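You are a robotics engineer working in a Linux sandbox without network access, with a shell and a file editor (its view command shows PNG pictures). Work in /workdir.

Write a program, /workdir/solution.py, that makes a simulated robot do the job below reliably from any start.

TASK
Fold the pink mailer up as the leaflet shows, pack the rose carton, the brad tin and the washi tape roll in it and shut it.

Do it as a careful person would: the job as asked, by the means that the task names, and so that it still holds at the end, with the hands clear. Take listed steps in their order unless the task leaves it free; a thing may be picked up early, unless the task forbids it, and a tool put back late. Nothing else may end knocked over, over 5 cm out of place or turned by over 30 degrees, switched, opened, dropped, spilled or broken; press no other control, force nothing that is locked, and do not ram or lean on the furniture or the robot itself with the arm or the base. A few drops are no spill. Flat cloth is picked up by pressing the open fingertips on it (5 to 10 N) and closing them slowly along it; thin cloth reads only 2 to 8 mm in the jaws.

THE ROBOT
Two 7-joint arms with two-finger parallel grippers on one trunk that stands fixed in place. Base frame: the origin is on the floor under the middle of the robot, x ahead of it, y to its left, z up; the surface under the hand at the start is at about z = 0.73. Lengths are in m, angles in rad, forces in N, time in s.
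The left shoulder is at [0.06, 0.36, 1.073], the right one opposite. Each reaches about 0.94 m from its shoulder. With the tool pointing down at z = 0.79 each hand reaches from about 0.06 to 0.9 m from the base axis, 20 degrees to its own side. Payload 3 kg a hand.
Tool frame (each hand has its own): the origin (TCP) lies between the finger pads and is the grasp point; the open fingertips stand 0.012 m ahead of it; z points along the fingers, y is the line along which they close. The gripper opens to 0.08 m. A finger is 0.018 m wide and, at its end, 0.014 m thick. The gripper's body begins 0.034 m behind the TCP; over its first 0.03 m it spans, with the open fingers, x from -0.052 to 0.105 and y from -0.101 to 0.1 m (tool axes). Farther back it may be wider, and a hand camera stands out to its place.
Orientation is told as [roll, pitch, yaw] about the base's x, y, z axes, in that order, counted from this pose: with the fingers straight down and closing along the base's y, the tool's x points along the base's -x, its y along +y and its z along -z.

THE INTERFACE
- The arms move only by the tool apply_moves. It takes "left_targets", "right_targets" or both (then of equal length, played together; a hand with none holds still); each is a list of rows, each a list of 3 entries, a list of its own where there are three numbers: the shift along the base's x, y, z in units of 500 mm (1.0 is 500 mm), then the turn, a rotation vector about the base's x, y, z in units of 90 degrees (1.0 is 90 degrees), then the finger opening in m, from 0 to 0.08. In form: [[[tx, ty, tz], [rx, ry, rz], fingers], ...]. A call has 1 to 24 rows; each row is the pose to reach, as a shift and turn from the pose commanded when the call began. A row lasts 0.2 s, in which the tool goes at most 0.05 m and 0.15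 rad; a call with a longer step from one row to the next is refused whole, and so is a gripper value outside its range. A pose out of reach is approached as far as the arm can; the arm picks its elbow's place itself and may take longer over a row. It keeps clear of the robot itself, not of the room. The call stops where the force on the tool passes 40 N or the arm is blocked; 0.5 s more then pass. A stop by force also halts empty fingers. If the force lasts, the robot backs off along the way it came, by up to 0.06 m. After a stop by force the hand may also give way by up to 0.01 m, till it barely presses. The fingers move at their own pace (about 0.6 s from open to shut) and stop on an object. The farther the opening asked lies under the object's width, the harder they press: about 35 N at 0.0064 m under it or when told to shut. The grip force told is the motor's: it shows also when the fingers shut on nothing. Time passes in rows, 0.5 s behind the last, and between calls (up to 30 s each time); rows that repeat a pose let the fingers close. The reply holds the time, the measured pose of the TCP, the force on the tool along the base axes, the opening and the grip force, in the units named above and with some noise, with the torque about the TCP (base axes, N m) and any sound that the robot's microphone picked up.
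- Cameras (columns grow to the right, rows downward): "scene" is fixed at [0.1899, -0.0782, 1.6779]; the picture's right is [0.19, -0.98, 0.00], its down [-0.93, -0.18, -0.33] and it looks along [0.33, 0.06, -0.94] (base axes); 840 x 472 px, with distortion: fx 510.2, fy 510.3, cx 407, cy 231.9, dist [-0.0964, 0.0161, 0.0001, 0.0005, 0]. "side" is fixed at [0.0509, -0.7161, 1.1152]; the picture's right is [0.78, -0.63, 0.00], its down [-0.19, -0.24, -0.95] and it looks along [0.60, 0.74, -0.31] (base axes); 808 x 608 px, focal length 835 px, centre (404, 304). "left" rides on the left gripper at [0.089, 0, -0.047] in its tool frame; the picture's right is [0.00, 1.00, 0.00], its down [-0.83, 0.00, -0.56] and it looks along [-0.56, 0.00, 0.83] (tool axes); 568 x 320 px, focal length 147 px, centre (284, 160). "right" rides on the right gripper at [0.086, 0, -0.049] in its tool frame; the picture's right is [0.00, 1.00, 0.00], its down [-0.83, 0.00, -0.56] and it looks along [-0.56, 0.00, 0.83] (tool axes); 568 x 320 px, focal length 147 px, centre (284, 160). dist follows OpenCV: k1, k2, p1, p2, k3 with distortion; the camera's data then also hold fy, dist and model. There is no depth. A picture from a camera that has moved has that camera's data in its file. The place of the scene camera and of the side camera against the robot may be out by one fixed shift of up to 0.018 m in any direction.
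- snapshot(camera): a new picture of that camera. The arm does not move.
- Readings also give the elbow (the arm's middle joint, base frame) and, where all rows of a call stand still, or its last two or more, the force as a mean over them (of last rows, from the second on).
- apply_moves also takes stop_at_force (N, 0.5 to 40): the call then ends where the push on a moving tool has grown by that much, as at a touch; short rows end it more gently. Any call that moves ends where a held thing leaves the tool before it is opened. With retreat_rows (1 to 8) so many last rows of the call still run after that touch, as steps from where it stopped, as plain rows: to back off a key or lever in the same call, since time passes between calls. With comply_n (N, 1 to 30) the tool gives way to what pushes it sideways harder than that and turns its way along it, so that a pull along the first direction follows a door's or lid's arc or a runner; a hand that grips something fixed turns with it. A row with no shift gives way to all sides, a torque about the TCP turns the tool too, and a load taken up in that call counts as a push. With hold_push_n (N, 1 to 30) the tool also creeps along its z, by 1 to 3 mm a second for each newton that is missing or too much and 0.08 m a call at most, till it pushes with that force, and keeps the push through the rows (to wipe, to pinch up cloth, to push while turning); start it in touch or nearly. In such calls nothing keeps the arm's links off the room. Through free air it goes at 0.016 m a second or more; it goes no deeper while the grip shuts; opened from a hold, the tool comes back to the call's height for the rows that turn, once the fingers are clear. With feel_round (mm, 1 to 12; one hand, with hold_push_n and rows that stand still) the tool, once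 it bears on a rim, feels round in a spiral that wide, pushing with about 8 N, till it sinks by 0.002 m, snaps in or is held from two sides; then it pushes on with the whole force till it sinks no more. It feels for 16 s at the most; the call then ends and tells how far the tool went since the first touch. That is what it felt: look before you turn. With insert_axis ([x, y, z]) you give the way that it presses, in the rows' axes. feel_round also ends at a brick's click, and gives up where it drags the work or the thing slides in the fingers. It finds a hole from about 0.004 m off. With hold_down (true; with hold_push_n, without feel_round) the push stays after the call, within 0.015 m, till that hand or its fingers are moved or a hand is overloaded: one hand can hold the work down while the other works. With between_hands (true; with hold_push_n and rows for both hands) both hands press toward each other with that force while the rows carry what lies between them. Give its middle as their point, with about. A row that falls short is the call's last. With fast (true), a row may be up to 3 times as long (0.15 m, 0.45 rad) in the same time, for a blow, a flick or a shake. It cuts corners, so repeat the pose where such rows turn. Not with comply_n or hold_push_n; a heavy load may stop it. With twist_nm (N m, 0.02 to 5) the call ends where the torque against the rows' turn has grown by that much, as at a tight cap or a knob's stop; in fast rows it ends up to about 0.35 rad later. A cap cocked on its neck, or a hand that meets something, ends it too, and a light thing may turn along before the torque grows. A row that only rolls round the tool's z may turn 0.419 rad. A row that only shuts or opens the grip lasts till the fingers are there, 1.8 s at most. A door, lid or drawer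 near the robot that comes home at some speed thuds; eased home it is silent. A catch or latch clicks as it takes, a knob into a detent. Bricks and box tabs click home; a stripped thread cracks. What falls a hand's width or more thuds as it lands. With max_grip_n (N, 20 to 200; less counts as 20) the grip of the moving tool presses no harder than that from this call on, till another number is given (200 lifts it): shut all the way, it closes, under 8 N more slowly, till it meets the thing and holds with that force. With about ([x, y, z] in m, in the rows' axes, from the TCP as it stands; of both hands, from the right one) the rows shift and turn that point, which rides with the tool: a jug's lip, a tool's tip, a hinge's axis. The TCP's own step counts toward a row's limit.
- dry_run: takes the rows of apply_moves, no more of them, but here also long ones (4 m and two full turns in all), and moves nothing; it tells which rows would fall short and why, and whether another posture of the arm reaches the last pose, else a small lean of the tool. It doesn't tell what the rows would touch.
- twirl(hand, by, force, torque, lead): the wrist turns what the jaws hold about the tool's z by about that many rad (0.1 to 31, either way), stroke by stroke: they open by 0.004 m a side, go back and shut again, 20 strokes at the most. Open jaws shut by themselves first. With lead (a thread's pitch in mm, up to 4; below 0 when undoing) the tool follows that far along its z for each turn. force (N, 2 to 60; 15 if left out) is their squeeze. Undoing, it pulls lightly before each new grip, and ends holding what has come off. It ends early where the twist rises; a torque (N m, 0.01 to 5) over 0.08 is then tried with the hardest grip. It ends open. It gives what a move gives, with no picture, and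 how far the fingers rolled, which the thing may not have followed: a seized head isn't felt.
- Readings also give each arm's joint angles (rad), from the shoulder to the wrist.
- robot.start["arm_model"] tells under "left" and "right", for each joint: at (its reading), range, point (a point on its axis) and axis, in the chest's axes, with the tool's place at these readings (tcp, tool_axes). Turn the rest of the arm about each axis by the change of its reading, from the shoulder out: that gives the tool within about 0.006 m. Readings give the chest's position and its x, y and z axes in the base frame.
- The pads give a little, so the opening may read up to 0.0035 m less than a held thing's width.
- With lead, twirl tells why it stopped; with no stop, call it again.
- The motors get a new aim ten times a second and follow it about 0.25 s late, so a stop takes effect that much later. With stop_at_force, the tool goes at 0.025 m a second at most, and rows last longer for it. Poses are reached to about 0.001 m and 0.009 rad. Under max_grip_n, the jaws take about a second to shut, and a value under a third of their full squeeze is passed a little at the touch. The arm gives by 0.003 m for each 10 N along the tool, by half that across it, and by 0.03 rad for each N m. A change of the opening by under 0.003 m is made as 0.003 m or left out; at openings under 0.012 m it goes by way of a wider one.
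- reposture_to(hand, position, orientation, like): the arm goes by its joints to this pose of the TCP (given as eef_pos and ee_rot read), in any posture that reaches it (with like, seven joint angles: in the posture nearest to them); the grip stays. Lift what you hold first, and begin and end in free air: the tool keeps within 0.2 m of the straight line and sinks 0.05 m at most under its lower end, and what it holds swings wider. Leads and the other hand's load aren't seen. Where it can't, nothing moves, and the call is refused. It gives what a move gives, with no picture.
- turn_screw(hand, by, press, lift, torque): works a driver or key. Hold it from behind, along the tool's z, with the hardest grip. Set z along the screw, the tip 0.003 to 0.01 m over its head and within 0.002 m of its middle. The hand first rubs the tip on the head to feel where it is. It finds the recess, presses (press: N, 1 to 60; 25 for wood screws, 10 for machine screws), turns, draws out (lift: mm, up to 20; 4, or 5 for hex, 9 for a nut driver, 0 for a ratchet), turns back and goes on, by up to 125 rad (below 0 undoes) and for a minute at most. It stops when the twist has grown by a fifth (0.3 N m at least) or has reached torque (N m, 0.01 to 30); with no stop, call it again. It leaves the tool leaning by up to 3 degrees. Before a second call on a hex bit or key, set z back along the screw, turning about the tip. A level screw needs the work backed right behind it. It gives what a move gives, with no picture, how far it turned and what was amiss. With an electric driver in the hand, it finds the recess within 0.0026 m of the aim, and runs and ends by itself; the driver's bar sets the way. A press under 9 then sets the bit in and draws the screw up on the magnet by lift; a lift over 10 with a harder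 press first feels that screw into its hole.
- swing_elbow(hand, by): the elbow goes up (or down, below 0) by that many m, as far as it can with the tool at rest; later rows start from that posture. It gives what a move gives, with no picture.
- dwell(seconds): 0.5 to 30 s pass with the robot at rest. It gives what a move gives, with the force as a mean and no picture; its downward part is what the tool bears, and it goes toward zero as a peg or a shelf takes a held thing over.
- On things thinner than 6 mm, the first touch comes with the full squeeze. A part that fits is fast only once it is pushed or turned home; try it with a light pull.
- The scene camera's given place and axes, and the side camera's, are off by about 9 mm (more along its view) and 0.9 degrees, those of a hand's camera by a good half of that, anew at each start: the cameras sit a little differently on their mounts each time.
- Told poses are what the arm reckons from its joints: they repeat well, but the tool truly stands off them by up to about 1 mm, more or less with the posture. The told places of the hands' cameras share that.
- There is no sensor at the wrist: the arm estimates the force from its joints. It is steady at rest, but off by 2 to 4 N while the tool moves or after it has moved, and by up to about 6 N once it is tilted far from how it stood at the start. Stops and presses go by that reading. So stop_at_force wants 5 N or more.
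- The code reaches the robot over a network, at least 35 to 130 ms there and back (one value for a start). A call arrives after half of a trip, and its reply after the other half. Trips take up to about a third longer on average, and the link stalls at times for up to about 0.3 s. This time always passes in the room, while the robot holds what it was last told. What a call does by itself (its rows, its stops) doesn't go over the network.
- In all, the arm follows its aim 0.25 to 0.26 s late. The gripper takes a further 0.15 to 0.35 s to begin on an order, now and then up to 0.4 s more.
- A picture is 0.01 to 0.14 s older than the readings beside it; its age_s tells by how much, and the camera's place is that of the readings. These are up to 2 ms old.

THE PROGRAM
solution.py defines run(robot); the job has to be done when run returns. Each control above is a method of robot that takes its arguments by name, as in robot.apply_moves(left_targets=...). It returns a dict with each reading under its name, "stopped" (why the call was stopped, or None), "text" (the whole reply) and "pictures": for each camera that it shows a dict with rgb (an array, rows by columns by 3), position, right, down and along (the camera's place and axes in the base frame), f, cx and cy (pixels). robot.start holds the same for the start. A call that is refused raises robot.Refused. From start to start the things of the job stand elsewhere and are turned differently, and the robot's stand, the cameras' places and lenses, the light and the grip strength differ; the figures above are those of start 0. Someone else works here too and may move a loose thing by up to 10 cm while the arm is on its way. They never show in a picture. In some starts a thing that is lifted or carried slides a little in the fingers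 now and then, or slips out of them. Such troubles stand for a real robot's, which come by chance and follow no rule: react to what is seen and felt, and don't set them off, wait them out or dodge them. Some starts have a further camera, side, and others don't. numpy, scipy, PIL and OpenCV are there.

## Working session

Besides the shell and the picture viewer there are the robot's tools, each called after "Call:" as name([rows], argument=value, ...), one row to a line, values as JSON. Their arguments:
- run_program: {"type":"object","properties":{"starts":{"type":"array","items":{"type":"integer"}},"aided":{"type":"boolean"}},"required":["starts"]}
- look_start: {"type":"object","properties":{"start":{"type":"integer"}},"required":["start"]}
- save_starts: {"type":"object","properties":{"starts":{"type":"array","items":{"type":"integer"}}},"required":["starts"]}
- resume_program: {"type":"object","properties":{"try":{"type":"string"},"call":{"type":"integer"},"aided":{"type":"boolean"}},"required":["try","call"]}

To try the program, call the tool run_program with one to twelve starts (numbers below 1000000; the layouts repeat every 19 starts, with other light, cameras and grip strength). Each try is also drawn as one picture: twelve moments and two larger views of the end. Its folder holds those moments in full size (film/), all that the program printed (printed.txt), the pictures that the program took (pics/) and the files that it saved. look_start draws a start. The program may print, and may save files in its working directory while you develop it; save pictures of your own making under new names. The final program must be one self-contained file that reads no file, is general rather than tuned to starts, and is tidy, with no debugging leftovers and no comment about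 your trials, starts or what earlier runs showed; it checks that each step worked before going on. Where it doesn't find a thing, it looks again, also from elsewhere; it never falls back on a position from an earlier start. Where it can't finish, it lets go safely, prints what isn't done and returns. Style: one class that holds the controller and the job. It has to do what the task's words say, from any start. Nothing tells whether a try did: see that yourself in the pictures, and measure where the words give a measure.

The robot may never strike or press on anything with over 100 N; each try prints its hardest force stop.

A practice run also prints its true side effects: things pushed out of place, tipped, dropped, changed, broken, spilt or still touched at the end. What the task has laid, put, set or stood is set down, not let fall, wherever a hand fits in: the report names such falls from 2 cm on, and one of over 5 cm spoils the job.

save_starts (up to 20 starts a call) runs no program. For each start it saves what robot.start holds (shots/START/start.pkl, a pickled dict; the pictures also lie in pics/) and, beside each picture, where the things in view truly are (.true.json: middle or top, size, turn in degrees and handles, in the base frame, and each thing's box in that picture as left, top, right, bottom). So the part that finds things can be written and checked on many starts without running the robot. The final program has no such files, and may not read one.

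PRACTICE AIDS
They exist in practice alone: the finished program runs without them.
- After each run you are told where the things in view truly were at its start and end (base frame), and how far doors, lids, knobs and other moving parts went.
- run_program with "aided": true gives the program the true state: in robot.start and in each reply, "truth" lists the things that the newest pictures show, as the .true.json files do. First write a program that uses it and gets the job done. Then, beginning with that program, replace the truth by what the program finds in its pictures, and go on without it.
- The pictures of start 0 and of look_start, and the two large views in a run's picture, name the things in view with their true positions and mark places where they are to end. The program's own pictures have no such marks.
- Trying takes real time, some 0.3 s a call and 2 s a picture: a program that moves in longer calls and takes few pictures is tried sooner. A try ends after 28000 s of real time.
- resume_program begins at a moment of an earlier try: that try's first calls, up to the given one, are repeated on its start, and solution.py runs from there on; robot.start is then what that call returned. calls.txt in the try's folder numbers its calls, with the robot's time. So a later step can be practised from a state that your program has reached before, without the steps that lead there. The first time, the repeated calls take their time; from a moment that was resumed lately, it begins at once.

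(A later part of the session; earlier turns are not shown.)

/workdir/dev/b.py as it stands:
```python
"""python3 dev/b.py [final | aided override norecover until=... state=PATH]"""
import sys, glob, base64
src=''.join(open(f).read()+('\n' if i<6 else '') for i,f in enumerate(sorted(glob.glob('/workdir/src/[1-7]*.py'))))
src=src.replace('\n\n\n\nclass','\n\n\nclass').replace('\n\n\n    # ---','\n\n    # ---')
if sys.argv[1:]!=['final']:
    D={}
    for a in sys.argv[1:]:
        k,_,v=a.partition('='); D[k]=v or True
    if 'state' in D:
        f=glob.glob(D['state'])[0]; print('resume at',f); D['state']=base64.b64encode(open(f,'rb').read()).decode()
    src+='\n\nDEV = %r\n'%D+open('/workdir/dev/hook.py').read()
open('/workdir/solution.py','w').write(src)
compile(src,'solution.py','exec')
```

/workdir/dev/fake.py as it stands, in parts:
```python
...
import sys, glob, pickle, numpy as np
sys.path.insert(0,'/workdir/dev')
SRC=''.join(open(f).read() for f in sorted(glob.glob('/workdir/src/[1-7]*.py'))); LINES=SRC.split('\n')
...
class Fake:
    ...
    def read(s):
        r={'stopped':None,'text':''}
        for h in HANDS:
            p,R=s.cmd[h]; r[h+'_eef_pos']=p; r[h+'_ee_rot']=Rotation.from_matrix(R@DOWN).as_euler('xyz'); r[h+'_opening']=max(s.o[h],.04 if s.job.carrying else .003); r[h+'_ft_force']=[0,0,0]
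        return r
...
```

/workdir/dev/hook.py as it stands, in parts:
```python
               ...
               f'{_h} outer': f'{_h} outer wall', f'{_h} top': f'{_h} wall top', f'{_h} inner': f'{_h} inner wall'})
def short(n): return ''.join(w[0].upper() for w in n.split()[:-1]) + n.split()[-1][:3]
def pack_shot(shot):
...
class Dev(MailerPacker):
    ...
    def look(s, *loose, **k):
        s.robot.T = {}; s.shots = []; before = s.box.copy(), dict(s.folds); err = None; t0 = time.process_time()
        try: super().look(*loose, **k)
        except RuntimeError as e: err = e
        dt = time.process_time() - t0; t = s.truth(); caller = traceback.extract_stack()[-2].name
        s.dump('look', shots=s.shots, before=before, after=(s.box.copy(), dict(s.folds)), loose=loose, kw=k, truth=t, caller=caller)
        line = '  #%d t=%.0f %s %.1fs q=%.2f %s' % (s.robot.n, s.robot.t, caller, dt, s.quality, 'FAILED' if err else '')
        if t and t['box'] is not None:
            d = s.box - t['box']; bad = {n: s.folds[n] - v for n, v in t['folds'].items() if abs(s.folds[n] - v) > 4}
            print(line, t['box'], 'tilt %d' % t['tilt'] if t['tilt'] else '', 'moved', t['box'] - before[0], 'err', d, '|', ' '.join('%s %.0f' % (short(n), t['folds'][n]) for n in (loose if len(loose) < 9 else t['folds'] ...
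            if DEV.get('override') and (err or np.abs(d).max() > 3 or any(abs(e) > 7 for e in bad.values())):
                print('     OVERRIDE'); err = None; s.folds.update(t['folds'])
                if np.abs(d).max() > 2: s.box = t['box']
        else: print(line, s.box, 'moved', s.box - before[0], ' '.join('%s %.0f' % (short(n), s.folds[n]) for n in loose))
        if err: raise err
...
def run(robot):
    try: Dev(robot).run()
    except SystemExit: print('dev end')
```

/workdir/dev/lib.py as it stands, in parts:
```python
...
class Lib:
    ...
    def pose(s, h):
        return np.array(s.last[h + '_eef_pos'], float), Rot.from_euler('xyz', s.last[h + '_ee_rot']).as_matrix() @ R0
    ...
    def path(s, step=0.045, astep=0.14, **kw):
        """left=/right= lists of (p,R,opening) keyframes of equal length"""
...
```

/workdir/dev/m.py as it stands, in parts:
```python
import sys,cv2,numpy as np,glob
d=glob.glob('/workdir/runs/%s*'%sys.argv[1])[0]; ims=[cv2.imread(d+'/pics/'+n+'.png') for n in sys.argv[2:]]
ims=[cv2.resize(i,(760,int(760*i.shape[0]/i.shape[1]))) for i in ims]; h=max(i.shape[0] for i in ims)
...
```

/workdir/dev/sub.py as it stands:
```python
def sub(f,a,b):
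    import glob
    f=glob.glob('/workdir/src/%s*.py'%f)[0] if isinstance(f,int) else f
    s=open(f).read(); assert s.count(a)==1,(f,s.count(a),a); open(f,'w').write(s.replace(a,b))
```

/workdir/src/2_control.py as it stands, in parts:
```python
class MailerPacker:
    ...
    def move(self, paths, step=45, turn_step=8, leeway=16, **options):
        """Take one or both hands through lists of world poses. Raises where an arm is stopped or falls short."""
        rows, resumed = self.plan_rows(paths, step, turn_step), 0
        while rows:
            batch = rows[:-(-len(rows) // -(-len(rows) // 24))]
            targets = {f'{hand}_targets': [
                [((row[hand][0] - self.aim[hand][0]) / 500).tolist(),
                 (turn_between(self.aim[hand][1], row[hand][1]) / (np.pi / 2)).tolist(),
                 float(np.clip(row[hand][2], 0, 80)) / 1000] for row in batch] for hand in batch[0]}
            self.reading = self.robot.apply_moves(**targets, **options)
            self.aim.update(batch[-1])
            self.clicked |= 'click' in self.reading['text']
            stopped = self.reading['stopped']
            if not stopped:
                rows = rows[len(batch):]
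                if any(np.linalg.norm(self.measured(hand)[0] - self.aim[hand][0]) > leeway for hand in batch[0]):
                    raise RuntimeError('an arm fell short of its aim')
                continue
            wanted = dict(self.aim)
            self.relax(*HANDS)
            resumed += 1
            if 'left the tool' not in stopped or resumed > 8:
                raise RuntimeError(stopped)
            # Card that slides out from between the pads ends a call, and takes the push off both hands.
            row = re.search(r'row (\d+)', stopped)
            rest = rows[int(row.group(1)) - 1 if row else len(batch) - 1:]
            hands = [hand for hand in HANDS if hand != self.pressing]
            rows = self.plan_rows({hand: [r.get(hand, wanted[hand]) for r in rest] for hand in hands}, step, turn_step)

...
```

```bash
cd /workdir && python3 - <<'E'
import sys; sys.path.insert(0,'/workdir/dev')
from sub import sub
f='/workdir/dev/hook.py'
sub(f,"def short(n):","""import builtins
_LOG = open('log.txt', 'w', buffering=1)
def print(*a): builtins.print(*a, file=_LOG)
def short(n):""")
sub(f,"    except SystemExit: print('dev end')","    except SystemExit: print('dev end')\n    except Exception: print(traceback.format_exc())\n    builtins.print(open('log.txt').read().split('\\n')[-2][:150])")
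E
cat > dev/l.py <<'E'
"""python3 dev/l.py RUN [all]  -> notable lines of each start's log"""
import sys,glob,re
for d in sorted(glob.glob('/workdir/runs/%s*'%sys.argv[1]),key=lambda d:int(d.split('start')[-1])):
    L=open(d+'/log.txt').read().split('\n'); print('#####',d.split('/')[-1])
    pat=sys.argv[2] if len(sys.argv)>2 else None
    for i,l in enumerate(L):
        nxt=L[i+1] if i+1<len(L) else ''
        l=re.sub(r' \(the readings.*?(\[|$)',r' \1',l); l=re.sub(r'; the commanded pose.*?(\[|$)',r' \1',l); l=re.sub(' +',' ',l)
        if pat:
            if re.search(pat,l): print(l[:230])
        elif 'OVERRIDE' in nxt or 'FAILED' in l or ('STOP' in l and 'left the tool' not in l) or 'trouble' in l or (l and l[0] not in ' =f') or l.startswith('fold'): print(l[:230])
E
timeout 500 python3 dev/fake.py 475 250 -560 463 -127 -36 n4 2>&1 | tail -30; python3 dev/b.py aided override peek=square_walls,roll_side_in,shut_lid,pack
```

```text
      ! j7 right -0.32 raise_back:914  | self.go('right', [drawn_back(by_wing(back, lid + 5, 80), 50), by_wing(back, lid 
      ! arm 3.81 raise_back:914  | self.go('right', [drawn_back(by_wing(back, lid + 5, 80), 50), by_wing(back, lid 
      ! j7 right -0.32 raise_back:915 > pinch:737  | self.go(hand, jaws(pose, *np.arange(pose[2] - 13, 5, -13), 0, 0, 0), side)
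      ! arm 3.81 raise_back:915 > pinch:737  | self.go(hand, jaws(pose, *np.arange(pose[2] - 13, 5, -13), 0, 0, 0), side)
      ! j7 right -0.37 raise_back:916  | self.go('right', [by_wing(a, interp(a, (back, max(back + 1, 70), 90, 145), (lid 
      ! arm -26.64 raise_back:916  | self.go('right', [by_wing(a, interp(a, (back, max(back + 1, 70), 90, 145), (lid 
      ! j4 right -0.64 raise_back:916  | self.go('right', [by_wing(a, interp(a, (back, max(back + 1, 70), 90, 145), (lid 
      ! hand 22.81 raise_back:916  | self.go('right', [by_wing(a, interp(a, (back, max(back + 1, 70), 90, 145), (lid 
      ! j4 right -0.64 raise_back:918 > let_up:733  | self.lift(hand, 12, step=4)
      ! arm -24.06 raise_back:918 > let_up:733  | self.lift(hand, 12, step=4)
      ! hand 19.79 raise_back:918 > let_up:733  | self.lift(hand, 12, step=4)
      ! j4 right -0.64 raise_back:919  | self.go('left', [shifted(hold, y=-10, z=45), shifted(hold, y=-130, z=110)])
      ! arm -44.53 raise_back:919  | self.go('left', [shifted(hold, y=-10, z=45), shifted(hold, y=-130, z=110)])
      ! hand 18.24 raise_back:919  | self.go('left', [shifted(hold, y=-10, z=45), shifted(hold, y=-130, z=110)])
      ! j4 right -0.89 raise_back:920  | self.go('right', [by_wing(a, -70) for a in sweep(145, 164, 3) + [164] * 3])
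      ! arm -93.23 raise_back:920  | self.go('right', [by_wing(a, -70) for a in sweep(145, 164, 3) + [164] * 3])
      ! j4 right -0.86 raise_back:921  | self.go('right', [by_wing(a, interp(a, (83, 164), (-40, -70))) for a in sweep(16
      ! arm -82.46 raise_back:921  | self.go('right', [by_wing(a, interp(a, (83, 164), (-40, -70))) for a in sweep(16
      ! j7 right -0.47 raise_back:921  | self.go('right', [by_wing(a, interp(a, (83, 164), (-40, -70))) for a in sweep(16
      ! j7 right -0.48 raise_back:922  | self.go('right', jaws(by_wing(83, -40), 50, 50, 50) + [drawn_back(by_wing(83, -4
      ! j7 right -0.47 raise_back:924  | self.lift('right', 50)
      ! j7 right -0.47 raise_back:925 > stand_back:711  | self.move(rise, leeway=60)
      ! j7 right -0.47 raise_back:925 > stand_back:713  | self.swing_to(hand, self.vantage(hand, self.box), 40)
      ! arm 18.41 raise_back:925 > stand_back:713  | self.swing_to(hand, self.vantage(hand, self.box), 40)
      ! j3 right -0.05 raise_back:925 > stand_back:713  | self.swing_to(hand, self.vantage(hand, self.box), 40)
fold the right ears in     t=216 [495. -60. -90.] (0.32, 'right', 4) arm 34 hand -4 err 0 
      ! hand -4.35 fold_ears:953  | self.go(hand, [at_back(angle) for angle in sweep(-20, 170, 6) + [170] * 3 + swee
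      ! arm 33.92 fold_ears:953  | self.go(hand, [at_back(angle) for angle in sweep(-20, 170, 6) + [170] * 3 + swee
      ! hand 23.59 fold_ears:954  | self.go(hand, [shifted(at_back(75, 6), z=70), shifted(at_front(-20, 6), z=70), a
      ! hand 17.07 fold_ears:955  | self.go(hand, [at_front(angle) for angle in sweep(-20, 171, 6) + [171] * 3 + swe
```

```bash
cd /workdir && timeout 550 python3 dev/fake.py 475 250 -560 463 -127 -120 n3 2>&1 | cut -c1-170 | tail -30; timeout 300 python3 dev/fake.py 475 250 -560 463 -127 -36 n1 2>&1 | cut -c1-170 | tail; timeout 300 python3 dev/fake.py 475 -30 -660 523 -247 -114 n1 2>&1 | cut -c1-170 | tail
```

```text
find                       t= 15 [ 463. -127. -120.] (0.11, 'right', 4) arm 228 hand 99 err 0 
      ! j4 right 0.11   | 
turn the blank             t= 33 [ 475.  -60. -180.] (0.25, 'right', 4) arm 139 hand 99 err 0 
   big swing left [-0.52 -0.42  0.24  0.79  0.09 -0.34  3.29]
raise the front wall       t= 83 [ 475.  -60. -180.] (0.25, 'right', 4) arm 51 hand 3 err 0 
      ! hand 24.11 raise_front:855 > feel_table:724  | self.move({hand: settling(pose, 1.2) for hand, pose in poses.items()}, step=30)
      ! hand 16.43 raise_front:856  | self.go('left', [by_edge(59, low), by_edge(50, low)], step=2)
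      ! hand 9.08 raise_front:858  | self.go('left', arc + [by_edge(48, 47), by_edge(70, 50)])
      ! hand 3.43 raise_front:861  | self.go('left', [pushing(angle) for angle in sweep(15, 153, 4) + [153] * 3 + swe
raise the back wall        t=167 [ 475.  -60. -180.] (0.31, 'right', 4) arm 90 hand 18 err 0 
      ! hand 22.81 raise_back:916  | self.go('right', [by_wing(a, interp(a, (back, max(back + 1, 70), 90, 145), (lid 
      ! hand 19.79 raise_back:918 > let_up:733  | self.lift(hand, 12, step=4)
      ! hand 18.24 raise_back:919  | self.go('left', [shifted(hold, y=-10, z=45), shifted(hold, y=-130, z=110)])
find                       t= 15 [ 463. -127.  -36.] (0.11, 'right', 4) arm 228 hand 99 err 0 
      ! j4 right 0.11   | 
   big swing left [ 0.44 -0.1  -0.04  0.26 -0.28 -0.21  2.79]
turn the blank             t= 33 [ 469.  -94. -108.] (0.49, 'right', 4) arm 101 hand 74 err 0 
find                       t= 15 [ 523. -247. -114.] (0.29, 'right', 4) arm 190 hand 99 err 0 
turn the blank             t= 33 [ 475. -210. -180.] (0.02, 'right', 4) arm 136 hand 99 err 0 
      ! j4 right 0.02 turn_blank:830 > drive:816  | self.move({hand: [in_corner(side, *stop) for stop in stops] for side, hand in ha
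```

Call:
run_program(starts=[0,1,2,3,4,5,7,9,10,13,16,17], aided=true)

```text
start 0: the program ran to its end; ended at 561 s after 423 calls; force stops 3, the hardest at 54 N; side effects: none; picture: runs/062_start0/film.png
truly, at the start (base frame, m): pink mailer middle [0.452, -0.186, 0.731], turned -123.0 degrees; rose carton middle [0.551, 0.249, 0.746], turned 22.0 degrees; pink mailer inside top [0.455, -0.188, 0.733], turned -123.0 degrees; brad tin middle [0.576, 0.162, 0.746], turned 16.0 degrees; washi tape roll middle [0.6, 0.075, 0.746], turned 16.0 degrees; small project board middle [0.576, 0.162, 0.733], turned 16.0 degrees; pink mailer right lid wing middle [0.533, -0.346, 0.731], turned to 0.0 degrees (shut 90.0, open 0.0); pink mailer lid middle [0.582, -0.269, 0.731], turned to -0.0 degrees (shut 90.0, open 0.0); pink mailer tuck flap middle [0.643, -0.308, 0.731], turned to -0.0 degrees (shut 90.0, open 0.0); pink mailer back wall middle [0.518, -0.228, 0.731], turned to -0.0 degrees (shut 90.0, open 0.0); pink mailer right back ear middle [0.461, -0.313, 0.731], turned to 0.0 degrees (shut 90.0, open 0.0); pink mailer left lid wing middle [0.631, -0.193, 0.731], turned to 0.0 degrees (shut 90.0, open 0.0); pink mailer left back ear middle [0.571, -0.141, 0.731], turned to 0.0 degrees (shut 90.0, open 0.0); pink mailer right outer wall middle [0.392, -0.278, 0.731], turned to -0.0 degrees (shut 90.0, open 0.0); pink mailer right wall top middle [0.376, -0.303, 0.731], turned to -0.0 degrees (shut 90.0, open 0.0); pink mailer right inner wall middle [0.361, -0.328, 0.731], turned to -0.0 degrees (shut 90.0, open 0.0)
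truly, at the end (base frame, m): pink mailer middle [0.497, -0.181, 0.731], turned -93.0 degrees; rose carton middle [0.551, 0.249, 0.746], turned 22.0 degrees; pink mailer inside top [0.501, -0.181, 0.733], turned -93.0 degrees; brad tin middle [0.576, 0.162, 0.746], turned 16.0 degrees; washi tape roll middle [0.6, 0.075, 0.746], turned 16.0 degrees; pink mailer left inner wall middle [0.505, -0.027, 0.779], turned to 0.9 degrees (shut 90.0, open 0.0); pink mailer right inner wall middle [0.493, -0.278, 0.798], turned to 20.2 degrees (shut 90.0, open 0.0); pink mailer right wall top middle [0.492, -0.296, 0.776], turned to 60.7 degrees (shut 90.0, open 0.0); pink mailer left wall top middle [0.504, -0.051, 0.763], turned to 0.8 degrees (shut 90.0, open 0.0); pink mailer right lid wing middle [0.603, -0.278, 0.807], turned to 0.0 degrees (shut 90.0, open 0.0); pink mailer left lid wing middle [0.612, -0.096, 0.807], turned to -1.4 degrees (shut 90.0, open 0.0); pink mailer left front ear middle [0.466, -0.099, 0.761], turned to 87.5 degrees (shut 90.0, open 0.0); pink mailer left back ear middle [0.538, -0.1, 0.762], turned to 81.9 degrees (shut 90.0, open 0.0); pink mailer left outer wall middle [0.502, -0.076, 0.746], turned to 33.5 degrees (shut 90.0, open 0.0); pink mailer right back ear middle [0.531, -0.268, 0.762], turned to 76.8 degrees (shut 90.0, open 0.0); pink mailer right outer wall middle [0.493, -0.281, 0.752], turned to 51.0 degrees (shut 90.0, open 0.0)
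truly, parts that move: pink mailer right lid wing turns from 90 (shut) to 0 (open) degrees: 0 at the start, 0 to 0.1 on the way, 0 at the end; pink mailer lid turns from 90 (shut) to 0 (open) degrees: -0 at the start, -63.4 to 36 on the way, -47.7 at the end; pink mailer tuck flap turns from 90 (shut) to 0 (open) degrees: -0 at the start, -0 to 4.4 on the way, 1.2 at the end; pink mailer back wall turns from 90 (shut) to 0 (open) degrees: -0 at the start, -0 to 148.5 on the way, 74.5 at the end; pink mailer right back ear turns from 90 (shut) to 0 (open) degrees: 0 at the start, -10 to 116.5 on the way, 76.8 at the end; pink mailer left lid wing turns from 90 (shut) to 0 (open) degrees: 0 at the start, -2.8 to 1 on the way, -1.4 at the end; pink mailer left back ear turns from 90 (shut) to 0 (open) degrees: 0 at the start, -25.2 to 113.1 on the way, 81.9 at the end; pink mailer right outer wall turns from 90 (shut) to 0 (open) degrees: -0 at the start, -0 to 90.8 on the way, 51 at the end
Not done: could not roll the right wall in

start 1: the program ran to its end; ended at 521 s after 378 calls; force stops 3, the hardest at 57 N; side effects: none; picture: runs/062_start1/film.png
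truly, at the start (base frame, m): pink mailer middle [0.561, -0.198, 0.731], turned -61.0 degrees; rose carton middle [0.611, 0.267, 0.746], turned 56.0 degrees; pink mailer inside top [0.564, -0.196, 0.733], turned -61.0 degrees; brad tin middle [0.68, 0.209, 0.746], turned 50.0 degrees; washi tape roll middle [0.748, 0.151, 0.746], turned 50.0 degrees; small project board middle [0.68, 0.209, 0.733], turned 50.0 degrees; pink mailer right outer wall middle [0.614, -0.295, 0.731], turned to -0.0 degrees (shut 90.0, open 0.0); pink mailer back wall middle [0.629, -0.161, 0.731], turned to -0.0 degrees (shut 90.0, open 0.0); pink mailer front wall middle [0.493, -0.236, 0.731], turned to 0.0 degrees (shut 90.0, open 0.0); pink mailer right back ear middle [0.677, -0.251, 0.731], turned to 0.0 degrees (shut 90.0, open 0.0); pink mailer right front ear middle [0.543, -0.325, 0.731], turned to -0.0 degrees (shut 90.0, open 0.0); pink mailer right wall top middle [0.628, -0.321, 0.731], turned to -0.0 degrees (shut 90.0, open 0.0); pink mailer right inner wall middle [0.642, -0.347, 0.731], turned to -0.0 degrees (shut 90.0, open 0.0); pink mailer left outer wall middle [0.508, -0.102, 0.731], turned to -0.0 degrees (shut 90.0, open 0.0); pink mailer left back ear middle [0.579, -0.072, 0.731], turned to 0.0 degrees (shut 90.0, open 0.0); pink mailer left front ear middle [0.445, -0.146, 0.731], turned to -0.0 degrees (shut 90.0, open 0.0)
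truly, at the end (base frame, m): pink mailer middle [0.509, -0.054, 0.731], turned -93.0 degrees; rose carton middle [0.611, 0.267, 0.746], turned 56.0 degrees; pink mailer inside top [0.513, -0.054, 0.733], turned -93.0 degrees; brad tin middle [0.68, 0.209, 0.746], turned 50.0 degrees; washi tape roll middle [0.748, 0.151, 0.746], turned 50.0 degrees; pink mailer left inner wall middle [0.516, 0.095, 0.786], turned to 1.1 degrees (shut 90.0, open 0.0); pink mailer right inner wall middle [0.503, -0.167, 0.796], turned to 9.6 degrees (shut 90.0, open 0.0); pink mailer left wall top middle [0.515, 0.073, 0.767], turned to 1.1 degrees (shut 90.0, open 0.0); pink mailer right wall top middle [0.503, -0.177, 0.769], turned to 61.3 degrees (shut 90.0, open 0.0); pink mailer left lid wing middle [0.625, 0.031, 0.807], turned to -0.1 degrees (shut 90.0, open 0.0); pink mailer right lid wing middle [0.616, -0.151, 0.807], turned to 0.1 degrees (shut 90.0, open 0.0); pink mailer left front ear middle [0.477, 0.029, 0.761], turned to 86.0 degrees (shut 90.0, open 0.0); pink mailer left back ear middle [0.551, 0.027, 0.762], turned to 81.9 degrees (shut 90.0, open 0.0); pink mailer left outer wall middle [0.514, 0.05, 0.748], turned to 38.9 degrees (shut 90.0, open 0.0); pink mailer right back ear middle [0.543, -0.142, 0.762], turned to 74.7 degrees (shut 90.0, open 0.0); pink mailer right outer wall middle [0.504, -0.158, 0.749], turned to 40.3 degrees (shut 90.0, open 0.0)
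truly, parts that move: pink mailer right outer wall turns from 90 (shut) to 0 (open) degrees: -0 at the start, -0.1 to 90.6 on the way, 40.3 at the end; pink mailer back wall turns from 90 (shut) to 0 (open) degrees: -0 at the start, -0 to 148.6 on the way, 72.1 at the end; pink mailer front wall turns from 90 (shut) to 0 (open) degrees: 0 at the start, 0 to 145.7 on the way, 76.4 at the end; pink mailer right back ear turns from 90 (shut) to 0 (open) degrees: 0 at the start, -10.4 to 112.1 on the way, 74.7 at the end; pink mailer right front ear turns from 90 (shut) to 0 (open) degrees: -0 at the start, -24 to 112.9 on the way, 86.2 at the end; pink mailer right wall top turns from 90 (shut) to 0 (open) degrees: -0 at the start, -0 to 102 on the way, 61.3 at the end; pink mailer right inner wall turns from 90 (shut) to 0 (open) degrees: -0 at the start, -0 to 111.3 on the way, 9.6 at the end; pink mailer left outer wall turns from 90 (shut) to 0 (open) degrees: -0 at the start, -0 to 59.7 on the way, 38.9 at the end
Not done: could not roll the right wall in

start 2: the program ran to its end; ended at 669 s after 525 calls; force stops 2, the hardest at 55 N; side effects: none; picture: runs/062_start2/film.png
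truly, at the start (base frame, m): pink mailer middle [0.393, -0.012, 0.731], turned -97.0 degrees; rose carton middle [0.567, 0.254, 0.746], turned -95.0 degrees; pink mailer inside top [0.397, -0.012, 0.733], turned -97.0 degrees; brad tin middle [0.479, 0.271, 0.746], turned -101.0 degrees; washi tape roll middle [0.39, 0.288, 0.746], turned -101.0 degrees; pink mailer right lid wing middle [0.535, -0.121, 0.731], turned to 0.0 degrees (shut 90.0, open 0.0); pink mailer tuck flap middle [0.618, -0.04, 0.731], turned to -0.0 degrees (shut 90.0, open 0.0); pink mailer lid middle [0.546, -0.031, 0.731], turned to -0.0 degrees (shut 90.0, open 0.0); pink mailer right back ear middle [0.456, -0.123, 0.731], turned to 0.0 degrees (shut 90.0, open 0.0); small project board middle [0.479, 0.271, 0.733], turned -101.0 degrees; pink mailer back wall middle [0.47, -0.021, 0.731], turned to -0.0 degrees (shut 90.0, open 0.0); pink mailer left lid wing middle [0.558, 0.059, 0.731], turned to 0.0 degrees (shut 90.0, open 0.0); mailer leaflet middle [0.778, 0.091, 0.863], turned -95.0 degrees; pink mailer right outer wall middle [0.379, -0.121, 0.731], turned to -0.0 degrees (shut 90.0, open 0.0); pink mailer right wall top middle [0.375, -0.15, 0.731], turned to -0.0 degrees (shut 90.0, open 0.0); pink mailer right inner wall middle [0.372, -0.179, 0.731], turned to -0.0 degrees (shut 90.0, open 0.0)
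truly, at the end (base frame, m): pink mailer middle [0.498, -0.051, 0.731], turned -92.0 degrees; rose carton middle [0.567, 0.254, 0.746], turned -95.0 degrees; pink mailer inside top [0.502, -0.051, 0.733], turned -92.0 degrees; brad tin middle [0.479, 0.271, 0.746], turned -101.0 degrees; washi tape roll middle [0.39, 0.288, 0.746], turned -101.0 degrees; pink mailer left inner wall middle [0.504, 0.102, 0.781], turned to 1.0 degrees (shut 90.0, open 0.0); pink mailer right inner wall middle [0.494, -0.147, 0.798], turned to 19.4 degrees (shut 90.0, open 0.0); pink mailer right wall top middle [0.493, -0.166, 0.776], turned to 61.2 degrees (shut 90.0, open 0.0); pink mailer left wall top middle [0.503, 0.079, 0.764], turned to 0.9 degrees (shut 90.0, open 0.0); pink mailer left lid wing middle [0.61, 0.035, 0.807], turned to -1.4 degrees (shut 90.0, open 0.0); pink mailer right lid wing middle [0.603, -0.147, 0.807], turned to 0.1 degrees (shut 90.0, open 0.0); pink mailer left front ear middle [0.466, 0.032, 0.761], turned to 85.8 degrees (shut 90.0, open 0.0); pink mailer left back ear middle [0.537, 0.03, 0.761], turned to 83.6 degrees (shut 90.0, open 0.0); pink mailer left outer wall middle [0.502, 0.054, 0.747], turned to 34.7 degrees (shut 90.0, open 0.0); pink mailer right outer wall middle [0.494, -0.151, 0.752], turned to 51.5 degrees (shut 90.0, open 0.0); pink mailer right back ear middle [0.531, -0.137, 0.761], turned to 78.0 degrees (shut 90.0, open 0.0)
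truly, parts that move: pink mailer right lid wing turns from 90 (shut) to 0 (open) degrees: 0 at the start, 0 to 0.1 on the way, 0.1 at the end; pink mailer tuck flap turns from 90 (shut) to 0 (open) degrees: -0 at the start, -0 to 4.5 on the way, 1.2 at the end; pink mailer lid turns from 90 (shut) to 0 (open) degrees: -0 at the start, -66.8 to 37.8 on the way, -49.1 at the end; pink mailer right back ear turns from 90 (shut) to 0 (open) degrees: 0 at the start, -16.4 to 113 on the way, 78 at the end; pink mailer back wall turns from 90 (shut) to 0 (open) degrees: -0 at the start, -0 to 150.4 on the way, 77.9 at the end; pink mailer left lid wing turns from 90 (shut) to 0 (open) degrees: 0 at the start, -2.6 to 1.3 on the way, -1.4 at the end; pink mailer right outer wall turns from 90 (shut) to 0 (open) degrees: -0 at the start, -0.1 to 90.7 on the way, 51.5 at the end; pink mailer right wall top turns from 90 (shut) to 0 (open) degrees: -0 at the start, -0 to 100 on the way, 61.2 at the end
Not done: could not roll the right wall in

start 3: the program ran to its end; ended at 1000 s after 856 calls; force stops 2, the hardest at 40 N; side effects: none; picture: runs/062_start3/film.png
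truly, at the start (base frame, m): pink mailer middle [0.376, -0.173, 0.731], turned -69.0 degrees; rose carton middle [0.463, 0.204, 0.746], turned 60.0 degrees; pink mailer inside top [0.379, -0.171, 0.733], turned -69.0 degrees; brad tin middle [0.536, 0.151, 0.746], turned 54.0 degrees; washi tape roll middle [0.608, 0.097, 0.746], turned 54.0 degrees; pink mailer right back ear middle [0.484, -0.241, 0.731], turned to 0.0 degrees (shut 90.0, open 0.0); pink mailer right lid wing middle [0.553, -0.203, 0.731], turned to 0.0 degrees (shut 90.0, open 0.0); pink mailer back wall middle [0.449, -0.145, 0.731], turned to -0.0 degrees (shut 90.0, open 0.0); pink mailer lid middle [0.52, -0.118, 0.731], turned to -0.0 degrees (shut 90.0, open 0.0); small project board middle [0.536, 0.151, 0.733], turned 54.0 degrees; pink mailer right outer wall middle [0.415, -0.275, 0.731], turned to -0.0 degrees (shut 90.0, open 0.0); pink mailer right wall top middle [0.425, -0.303, 0.731], turned to -0.0 degrees (shut 90.0, open 0.0); pink mailer right inner wall middle [0.436, -0.33, 0.731], turned to -0.0 degrees (shut 90.0, open 0.0); pink mailer tuck flap middle [0.588, -0.092, 0.731], turned to -0.0 degrees (shut 90.0, open 0.0); pink mailer left lid wing middle [0.488, -0.032, 0.731], turned to 0.0 degrees (shut 90.0, open 0.0); pink mailer right front ear middle [0.34, -0.295, 0.731], turned to -0.0 degrees (shut 90.0, open 0.0)
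truly, at the end (base frame, m): pink mailer middle [0.479, -0.161, 0.731], turned -74.0 degrees; rose carton middle [0.489, -0.117, 0.743], turned 16.0 degrees; pink mailer inside top [0.483, -0.159, 0.733], turned -74.0 degrees; brad tin middle [0.513, -0.18, 0.743], turned 75.0 degrees; washi tape roll middle [0.468, -0.171, 0.743], turned 68.0 degrees; pink mailer left lid wing middle [0.458, -0.093, 0.8], turned to 93.5 degrees (shut 90.0, open 0.0); pink mailer right lid wing middle [0.497, -0.226, 0.8], turned to 103.2 degrees (shut 90.0, open 0.0); pink mailer left wall top middle [0.456, -0.084, 0.784], turned to 94.8 degrees (shut 90.0, open 0.0); pink mailer right wall top middle [0.501, -0.237, 0.785], turned to 90.2 degrees (shut 90.0, open 0.0); pink mailer tuck flap middle [0.429, -0.175, 0.842], turned to 43.6 degrees (shut 90.0, open 0.0); pink mailer left back ear middle [0.484, -0.076, 0.756], turned to 89.5 degrees (shut 90.0, open 0.0); pink mailer right front ear middle [0.474, -0.246, 0.756], turned to 89.4 degrees (shut 90.0, open 0.0); pink mailer left outer wall middle [0.455, -0.08, 0.758], turned to 89.5 degrees (shut 90.0, open 0.0); pink mailer lid middle [0.489, -0.158, 0.815], turned to 51.5 degrees (shut 90.0, open 0.0); pink mailer right outer wall middle [0.502, -0.241, 0.758], turned to 89.5 degrees (shut 90.0, open 0.0); pink mailer left inner wall middle [0.457, -0.087, 0.758], turned to 84.4 degrees (shut 90.0, open 0.0)
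truly, parts that move: pink mailer right back ear turns from 90 (shut) to 0 (open) degrees: 0 at the start, -7 to 112.3 on the way, 89.4 at the end; pink mailer right lid wing turns from 90 (shut) to 0 (open) degrees: 0 at the start, 0 to 172 on the way, 103.2 at the end; pink mailer back wall turns from 90 (shut) to 0 (open) degrees: -0 at the start, -0 to 146.3 on the way, 91.4 at the end; pink mailer lid turns from 90 (shut) to 0 (open) degrees: -0 at the start, -60 to 86.9 on the way, 51.5 at the end; pink mailer right outer wall turns from 90 (shut) to 0 (open) degrees: -0 at the start, -0 to 90.6 on the way, 89.5 at the end; pink mailer right wall top turns from 90 (shut) to 0 (open) degrees: -0 at the start, -0 to 90.4 on the way, 90.2 at the end; pink mailer right inner wall turns from 90 (shut) to 0 (open) degrees: -0 at the start, -0 to 110.9 on the way, 89 at the end; pink mailer tuck flap turns from 90 (shut) to 0 (open) degrees: -0 at the start, -0 to 100.8 on the way, 43.6 at the end
Not done: could not shut the lid

start 4: the program ran to its end; ended at 299 s after 241 calls; force stops 1, the hardest at 40 N; side effects: none; picture: runs/062_start4/film.png
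truly, at the start (base frame, m): pink mailer middle [0.571, -0.229, 0.731], turned 133.0 degrees; rose carton middle [0.667, 0.041, 0.746], turned 173.0 degrees; pink mailer inside top [0.568, -0.231, 0.733], turned 133.0 degrees; brad tin middle [0.687, 0.129, 0.746], turned 167.0 degrees; washi tape roll middle [0.706, 0.217, 0.746], turned 167.0 degrees; small project board middle [0.687, 0.129, 0.733], turned 167.0 degrees; pink mailer back wall middle [0.514, -0.282, 0.731], turned to -0.0 degrees (shut 90.0, open 0.0); pink mailer left back ear middle [0.586, -0.356, 0.731], turned to 0.0 degrees (shut 90.0, open 0.0); pink mailer left lid wing middle [0.521, -0.401, 0.731], turned to 0.0 degrees (shut 90.0, open 0.0); pink mailer lid middle [0.459, -0.335, 0.731], turned to -0.0 degrees (shut 90.0, open 0.0); pink mailer left outer wall middle [0.647, -0.309, 0.731], turned to -0.0 degrees (shut 90.0, open 0.0); pink mailer left wall top middle [0.667, -0.33, 0.731], turned to -0.0 degrees (shut 90.0, open 0.0); pink mailer left inner wall middle [0.687, -0.352, 0.731], turned to -0.0 degrees (shut 90.0, open 0.0); pink mailer right back ear middle [0.445, -0.207, 0.731], turned to 0.0 degrees (shut 90.0, open 0.0); pink mailer tuck flap middle [0.406, -0.384, 0.731], turned to -0.0 degrees (shut 90.0, open 0.0); pink mailer right lid wing middle [0.396, -0.269, 0.731], turned to 0.0 degrees (shut 90.0, open 0.0)
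truly, at the end (base frame, m): pink mailer middle [0.521, -0.203, 0.732], turned -178.0 degrees; rose carton middle [0.667, 0.041, 0.746], turned 173.0 degrees; pink mailer inside top [0.521, -0.207, 0.733], turned -178.0 degrees; brad tin middle [0.687, 0.129, 0.746], turned 167.0 degrees; washi tape roll middle [0.706, 0.217, 0.746], turned 167.0 degrees; pink mailer tuck flap middle [0.527, -0.43, 0.732], turned to 0.0 degrees (shut 90.0, open 0.0); pink mailer lid middle [0.525, -0.358, 0.732], turned to 0.3 degrees (shut 90.0, open 0.0); pink mailer front wall middle [0.519, -0.145, 0.757], turned to 76.1 degrees (shut 90.0, open 0.0); pink mailer right lid wing middle [0.434, -0.361, 0.732], turned to 0.0 degrees (shut 90.0, open 0.0); pink mailer left lid wing middle [0.616, -0.356, 0.732], turned to 0.1 degrees (shut 90.0, open 0.0); pink mailer back wall middle [0.523, -0.281, 0.732], turned to -0.0 degrees (shut 90.0, open 0.0); pink mailer left front ear middle [0.621, -0.139, 0.755], turned to -9.9 degrees (shut 90.0, open 0.0); pink mailer right front ear middle [0.417, -0.145, 0.755], turned to -9.9 degrees (shut 90.0, open 0.0); pink mailer right back ear middle [0.421, -0.283, 0.732], turned to 0.2 degrees (shut 90.0, open 0.0); pink mailer left back ear middle [0.625, -0.277, 0.732], turned to 0.4 degrees (shut 90.0, open 0.0); pink mailer left outer wall middle [0.631, -0.2, 0.732], turned to 0.0 degrees (shut 90.0, open 0.0)
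truly, parts that move: pink mailer back wall turns from 90 (shut) to 0 (open) degrees: -0 at the start, -0 to 0.3 on the way, -0 at the end; pink mailer left back ear turns from 90 (shut) to 0 (open) degrees: 0 at the start, 0 to 0.4 on the way, 0.4 at the end; pink mailer left lid wing turns from 90 (shut) to 0 (open) degrees: 0 at the start, 0 to 0.1 on the way, 0.1 at the end; pink mailer lid turns from 90 (shut) to 0 (open) degrees: -0 at the start, -0 to 0.6 on the way, 0.3 at the end; pink mailer left outer wall turns from 90 (shut) to 0 (open) degrees: -0 at the start, -0 to 0.1 on the way, 0 at the end; pink mailer left wall top turns from 90 (shut) to 0 (open) degrees: -0 at the start, -0 to -0 on the way, 0 at the end; pink mailer left inner wall turns from 90 (shut) to 0 (open) degrees: -0 at the start, -0 to -0 on the way, 0 at the end; pink mailer right back ear turns from 90 (shut) to 0 (open) degrees: 0 at the start, 0 to 0.2 on the way, 0.2 at the end
Not done: could not raise the back wall

start 5: the program ran to its end; ended at 641 s after 463 calls; force stops 3, the hardest at 55 N; side effects: none; picture: runs/062_start5/film.png
truly, at the start (base frame, m): pink mailer middle [0.463, -0.127, 0.731], turned -36.0 degrees; rose carton middle [0.619, 0.23, 0.746], turned -84.0 degrees; pink mailer inside top [0.465, -0.124, 0.733], turned -36.0 degrees; brad tin middle [0.529, 0.231, 0.746], turned -90.0 degrees; washi tape roll middle [0.439, 0.231, 0.746], turned -90.0 degrees; small project board middle [0.529, 0.231, 0.733], turned -90.0 degrees; pink mailer right wall top middle [0.576, -0.209, 0.731], turned to -0.0 degrees (shut 90.0, open 0.0); pink mailer right outer wall middle [0.552, -0.192, 0.731], turned to -0.0 degrees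 (shut 90.0, open 0.0); pink mailer right inner wall middle [0.599, -0.227, 0.731], turned to -0.0 degrees (shut 90.0, open 0.0); pink mailer right back ear middle [0.591, -0.125, 0.731], turned to 0.0 degrees (shut 90.0, open 0.0); pink mailer right front ear middle [0.5, -0.249, 0.731], turned to -0.0 degrees (shut 90.0, open 0.0); pink mailer front wall middle [0.417, -0.19, 0.731], turned to 0.0 degrees (shut 90.0, open 0.0); pink mailer back wall middle [0.509, -0.064, 0.731], turned to -0.0 degrees (shut 90.0, open 0.0); pink mailer tuck flap middle [0.597, 0.056, 0.731], turned to -0.0 degrees (shut 90.0, open 0.0); pink mailer right lid wing middle [0.628, -0.055, 0.731], turned to 0.0 degrees (shut 90.0, open 0.0); pink mailer lid middle [0.554, -0.002, 0.731], turned to -0.0 degrees (shut 90.0, open 0.0)
truly, at the end (base frame, m): pink mailer middle [0.499, -0.052, 0.731], turned -92.0 degrees; rose carton middle [0.619, 0.23, 0.746], turned -84.0 degrees; pink mailer inside top [0.503, -0.052, 0.733], turned -92.0 degrees; brad tin middle [0.529, 0.231, 0.746], turned -90.0 degrees; washi tape roll middle [0.439, 0.231, 0.746], turned -90.0 degrees; pink mailer left inner wall middle [0.504, 0.1, 0.782], turned to 1.0 degrees (shut 90.0, open 0.0); pink mailer right inner wall middle [0.495, -0.149, 0.798], turned to 20.7 degrees (shut 90.0, open 0.0); pink mailer right wall top middle [0.495, -0.167, 0.776], turned to 60.3 degrees (shut 90.0, open 0.0); pink mailer left wall top middle [0.503, 0.077, 0.764], turned to 1.0 degrees (shut 90.0, open 0.0); pink mailer left lid wing middle [0.609, 0.035, 0.808], turned to -1.4 degrees (shut 90.0, open 0.0); pink mailer right lid wing middle [0.603, -0.147, 0.809], turned to 0.1 degrees (shut 90.0, open 0.0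); pink mailer left front ear middle [0.466, 0.03, 0.761], turned to 86.4 degrees (shut 90.0, open 0.0); pink mailer left back ear middle [0.537, 0.029, 0.761], turned to 82.0 degrees (shut 90.0, open 0.0); pink mailer left outer wall middle [0.502, 0.053, 0.747], turned to 35.4 degrees (shut 90.0, open 0.0); pink mailer right outer wall middle [0.495, -0.152, 0.752], turned to 51.6 degrees (shut 90.0, open 0.0); pink mailer right back ear middle [0.531, -0.137, 0.761], turned to 81.1 degrees (shut 90.0, open 0.0)
truly, parts that move: pink mailer right wall top turns from 90 (shut) to 0 (open) degrees: -0 at the start, -0 to 99 on the way, 60.3 at the end; pink mailer right outer wall turns from 90 (shut) to 0 (open) degrees: -0 at the start, -0 to 90.6 on the way, 51.6 at the end; pink mailer right inner wall turns from 90 (shut) to 0 (open) degrees: -0 at the start, -0 to 111.4 on the way, 20.7 at the end; pink mailer right back ear turns from 90 (shut) to 0 (open) degrees: 0 at the start, -14.6 to 113.1 on the way, 81.1 at the end; pink mailer right front ear turns from 90 (shut) to 0 (open) degrees: -0 at the start, -24.2 to 115.9 on the way, 87 at the end; pink mailer front wall turns from 90 (shut) to 0 (open) degrees: 0 at the start, 0 to 145.8 on the way, 76.6 at the end; pink mailer back wall turns from 90 (shut) to 0 (open) degrees: -0 at the start, -0.1 to 149.9 on the way, 77.2 at the end; pink mailer tuck flap turns from 90 (shut) to 0 (open) degrees: -0 at the start, -0 to 4.1 on the way, 1.2 at the end
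Not done: could not roll the right wall in

start 7: the program ran to its end; ended at 341 s after 212 calls; force stops 0; side effects: none; picture: runs/062_start7/film.png
truly, at the start (base frame, m): pink mailer middle [0.542, -0.197, 0.731], turned -74.0 degrees; rose carton middle [0.576, 0.264, 0.746], turned 51.0 degrees; pink mailer inside top [0.545, -0.196, 0.733], turned -74.0 degrees; brad tin middle [0.64, 0.201, 0.746], turned 45.0 degrees; washi tape roll middle [0.704, 0.137, 0.746], turned 45.0 degrees; pink mailer right back ear middle [0.644, -0.274, 0.731], turned to 0.0 degrees (shut 90.0, open 0.0); pink mailer right outer wall middle [0.572, -0.303, 0.731], turned to -0.0 degrees (shut 90.0, open 0.0); pink mailer back wall middle [0.617, -0.175, 0.731], turned to -0.0 degrees (shut 90.0, open 0.0); pink mailer right wall top middle [0.58, -0.331, 0.731], turned to -0.0 degrees (shut 90.0, open 0.0); pink mailer right lid wing middle [0.716, -0.242, 0.731], turned to 0.0 degrees (shut 90.0, open 0.0); pink mailer right inner wall middle [0.588, -0.359, 0.731], turned to -0.0 degrees (shut 90.0, open 0.0); small project board middle [0.64, 0.201, 0.733], turned 45.0 degrees; pink mailer lid middle [0.69, -0.154, 0.731], turned to -0.0 degrees (shut 90.0, open 0.0); pink mailer right front ear middle [0.496, -0.317, 0.731], turned to -0.0 degrees (shut 90.0, open 0.0); pink mailer front wall middle [0.467, -0.219, 0.731], turned to 0.0 degrees (shut 90.0, open 0.0); pink mailer left back ear middle [0.587, -0.078, 0.731], turned to 0.0 degrees (shut 90.0, open 0.0)
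truly, at the end (base frame, m): pink mailer middle [0.461, -0.165, 0.731], turned -90.0 degrees; rose carton middle [0.576, 0.264, 0.746], turned 51.0 degrees; pink mailer inside top [0.465, -0.165, 0.733], turned -90.0 degrees; brad tin middle [0.64, 0.201, 0.746], turned 45.0 degrees; washi tape roll middle [0.704, 0.137, 0.746], turned 45.0 degrees; pink mailer right front ear middle [0.425, -0.247, 0.761], turned to 85.9 degrees (shut 90.0, open 0.0); pink mailer right back ear middle [0.5, -0.248, 0.762], turned to 82.5 degrees (shut 90.0, open 0.0); pink mailer right outer wall middle [0.461, -0.275, 0.732], turned to 0.9 degrees (shut 90.0, open 0.0); pink mailer right wall top middle [0.461, -0.305, 0.732], turned to 0.1 degrees (shut 90.0, open 0.0); pink mailer front wall middle [0.403, -0.165, 0.757], turned to 76.5 degrees (shut 90.0, open 0.0); pink mailer right inner wall middle [0.461, -0.334, 0.733], turned to 0.0 degrees (shut 90.0, open 0.0); pink mailer right lid wing middle [0.573, -0.257, 0.807], turned to 0.1 degrees (shut 90.0, open 0.0); pink mailer back wall middle [0.521, -0.166, 0.757], turned to 71.4 degrees (shut 90.0, open 0.0); pink mailer lid middle [0.573, -0.166, 0.807], turned to -41.5 degrees (shut 90.0, open 0.0); pink mailer left inner wall middle [0.461, -0.019, 0.789], turned to 1.4 degrees (shut 90.0, open 0.0); pink mailer left front ear middle [0.426, -0.085, 0.761], turned to 87.5 degrees (shut 90.0, open 0.0)
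truly, parts that move: pink mailer right back ear turns from 90 (shut) to 0 (open) degrees: 0 at the start, -9.8 to 112.3 on the way, 82.5 at the end; pink mailer right outer wall turns from 90 (shut) to 0 (open) degrees: -0 at the start, -0.4 to 6.7 on the way, 0.9 at the end; pink mailer back wall turns from 90 (shut) to 0 (open) degrees: -0 at the start, -0.1 to 148.2 on the way, 71.4 at the end; pink mailer right wall top turns from 90 (shut) to 0 (open) degrees: -0 at the start, -0 to 0.1 on the way, 0.1 at the end; pink mailer right lid wing turns from 90 (shut) to 0 (open) degrees: 0 at the start, 0 to 0.1 on the way, 0.1 at the end; pink mailer right inner wall turns from 90 (shut) to 0 (open) degrees: -0 at the start, -0 to -0 on the way, 0 at the end; pink mailer lid turns from 90 (shut) to 0 (open) degrees: -0 at the start, -63.2 to 37.5 on the way, -41.5 at the end; pink mailer right front ear turns from 90 (shut) to 0 (open) degrees: -0 at the start, -24.4 to 112.7 on the way, 85.9 at the end

start 9: the program ran to its end; ended at 50 s after 35 calls; force stops 0; side effects: none; picture: runs/062_start9/film.png
truly, at the start (base frame, m): pink mailer middle [0.523, -0.247, 0.731], turned -114.0 degrees; rose carton middle [0.543, 0.024, 0.746], turned -174.0 degrees; pink mailer inside top [0.527, -0.249, 0.733], turned -114.0 degrees; brad tin middle [0.544, 0.114, 0.746], turned 180.0 degrees; washi tape roll middle [0.544, 0.204, 0.746], turned 180.0 degrees; pink mailer right outer wall middle [0.478, -0.347, 0.731], turned to -0.0 degrees (shut 90.0, open 0.0); small project board middle [0.544, 0.114, 0.733], turned 180.0 degrees; pink mailer right wall top middle [0.466, -0.375, 0.731], turned to -0.0 degrees (shut 90.0, open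 0.0); pink mailer right front ear middle [0.412, -0.309, 0.731], turned to -0.0 degrees (shut 90.0, open 0.0); pink mailer right inner wall middle [0.454, -0.401, 0.731], turned to -0.0 degrees (shut 90.0, open 0.0); pink mailer right back ear middle [0.551, -0.372, 0.731], turned to 0.0 degrees (shut 90.0, open 0.0); pink mailer front wall middle [0.452, -0.215, 0.731], turned to 0.0 degrees (shut 90.0, open 0.0); pink mailer back wall middle [0.595, -0.279, 0.731], turned to -0.0 degrees (shut 90.0, open 0.0); pink mailer right lid wing middle [0.628, -0.393, 0.731], turned to 0.0 degrees (shut 90.0, open 0.0); pink mailer lid middle [0.664, -0.31, 0.731], turned to -0.0 degrees (shut 90.0, open 0.0); pink mailer left outer wall middle [0.568, -0.147, 0.731], turned to -0.0 degrees (shut 90.0, open 0.0)
truly, at the end (base frame, m): pink mailer middle [0.475, -0.205, 0.732], turned 180.0 degrees; rose carton middle [0.543, 0.024, 0.746], turned -174.0 degrees; pink mailer inside top [0.475, -0.209, 0.733], turned 180.0 degrees; brad tin middle [0.544, 0.114, 0.746], turned 180.0 degrees; washi tape roll middle [0.544, 0.204, 0.746], turned 180.0 degrees; pink mailer right back ear middle [0.372, -0.281, 0.732], turned to 0.2 degrees (shut 90.0, open 0.0); pink mailer right wall top middle [0.335, -0.204, 0.732], turned to 0.1 degrees (shut 90.0, open 0.0); pink mailer right inner wall middle [0.306, -0.204, 0.732], turned to 0.0 degrees (shut 90.0, open 0.0); pink mailer right outer wall middle [0.365, -0.204, 0.732], turned to -0.0 degrees (shut 90.0, open 0.0); pink mailer right lid wing middle [0.383, -0.359, 0.732], turned to 0.2 degrees (shut 90.0, open 0.0); pink mailer back wall middle [0.474, -0.283, 0.732], turned to -0.0 degrees (shut 90.0, open 0.0); pink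 mailer right front ear middle [0.373, -0.128, 0.732], turned to 0.1 degrees (shut 90.0, open 0.0); pink mailer lid middle [0.474, -0.359, 0.732], turned to 0.1 degrees (shut 90.0, open 0.0); pink mailer left front ear middle [0.577, -0.128, 0.732], turned to 0.3 degrees (shut 90.0, open 0.0); pink mailer left wall top middle [0.615, -0.205, 0.732], turned to 0.0 degrees (shut 90.0, open 0.0); pink mailer left inner wall middle [0.644, -0.205, 0.732], turned to 0.0 degrees (shut 90.0, open 0.0)
truly, parts that move: pink mailer right outer wall turns from 90 (shut) to 0 (open) degrees: -0 at the start, -0 to 0.1 on the way, -0 at the end; pink mailer right wall top turns from 90 (shut) to 0 (open) degrees: -0 at the start, -0 to 0.1 on the way, 0.1 at the end; pink mailer right front ear turns from 90 (shut) to 0 (open) degrees: -0 at the start, -0 to 0.1 on the way, 0.1 at the end; pink mailer right inner wall turns from 90 (shut) to 0 (open) degrees: -0 at the start, -0 to -0 on the way, 0 at the end; pink mailer right back ear turns from 90 (shut) to 0 (open) degrees: 0 at the start, 0 to 0.2 on the way, 0.2 at the end; pink mailer front wall turns from 90 (shut) to 0 (open) degrees: 0 at the start, 0 to 0 on the way, 0 at the end; pink mailer back wall turns from 90 (shut) to 0 (open) degrees: -0 at the start, -0 to -0 on the way, -0 at the end; pink mailer right lid wing turns from 90 (shut) to 0 (open) degrees: 0 at the start, 0 to 0.2 on the way, 0.2 at the end

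start 10: the program ran to its end; ended at 102 s after 85 calls; force stops 1, the hardest at 40 N; side effects: none; picture: runs/062_start10/film.png
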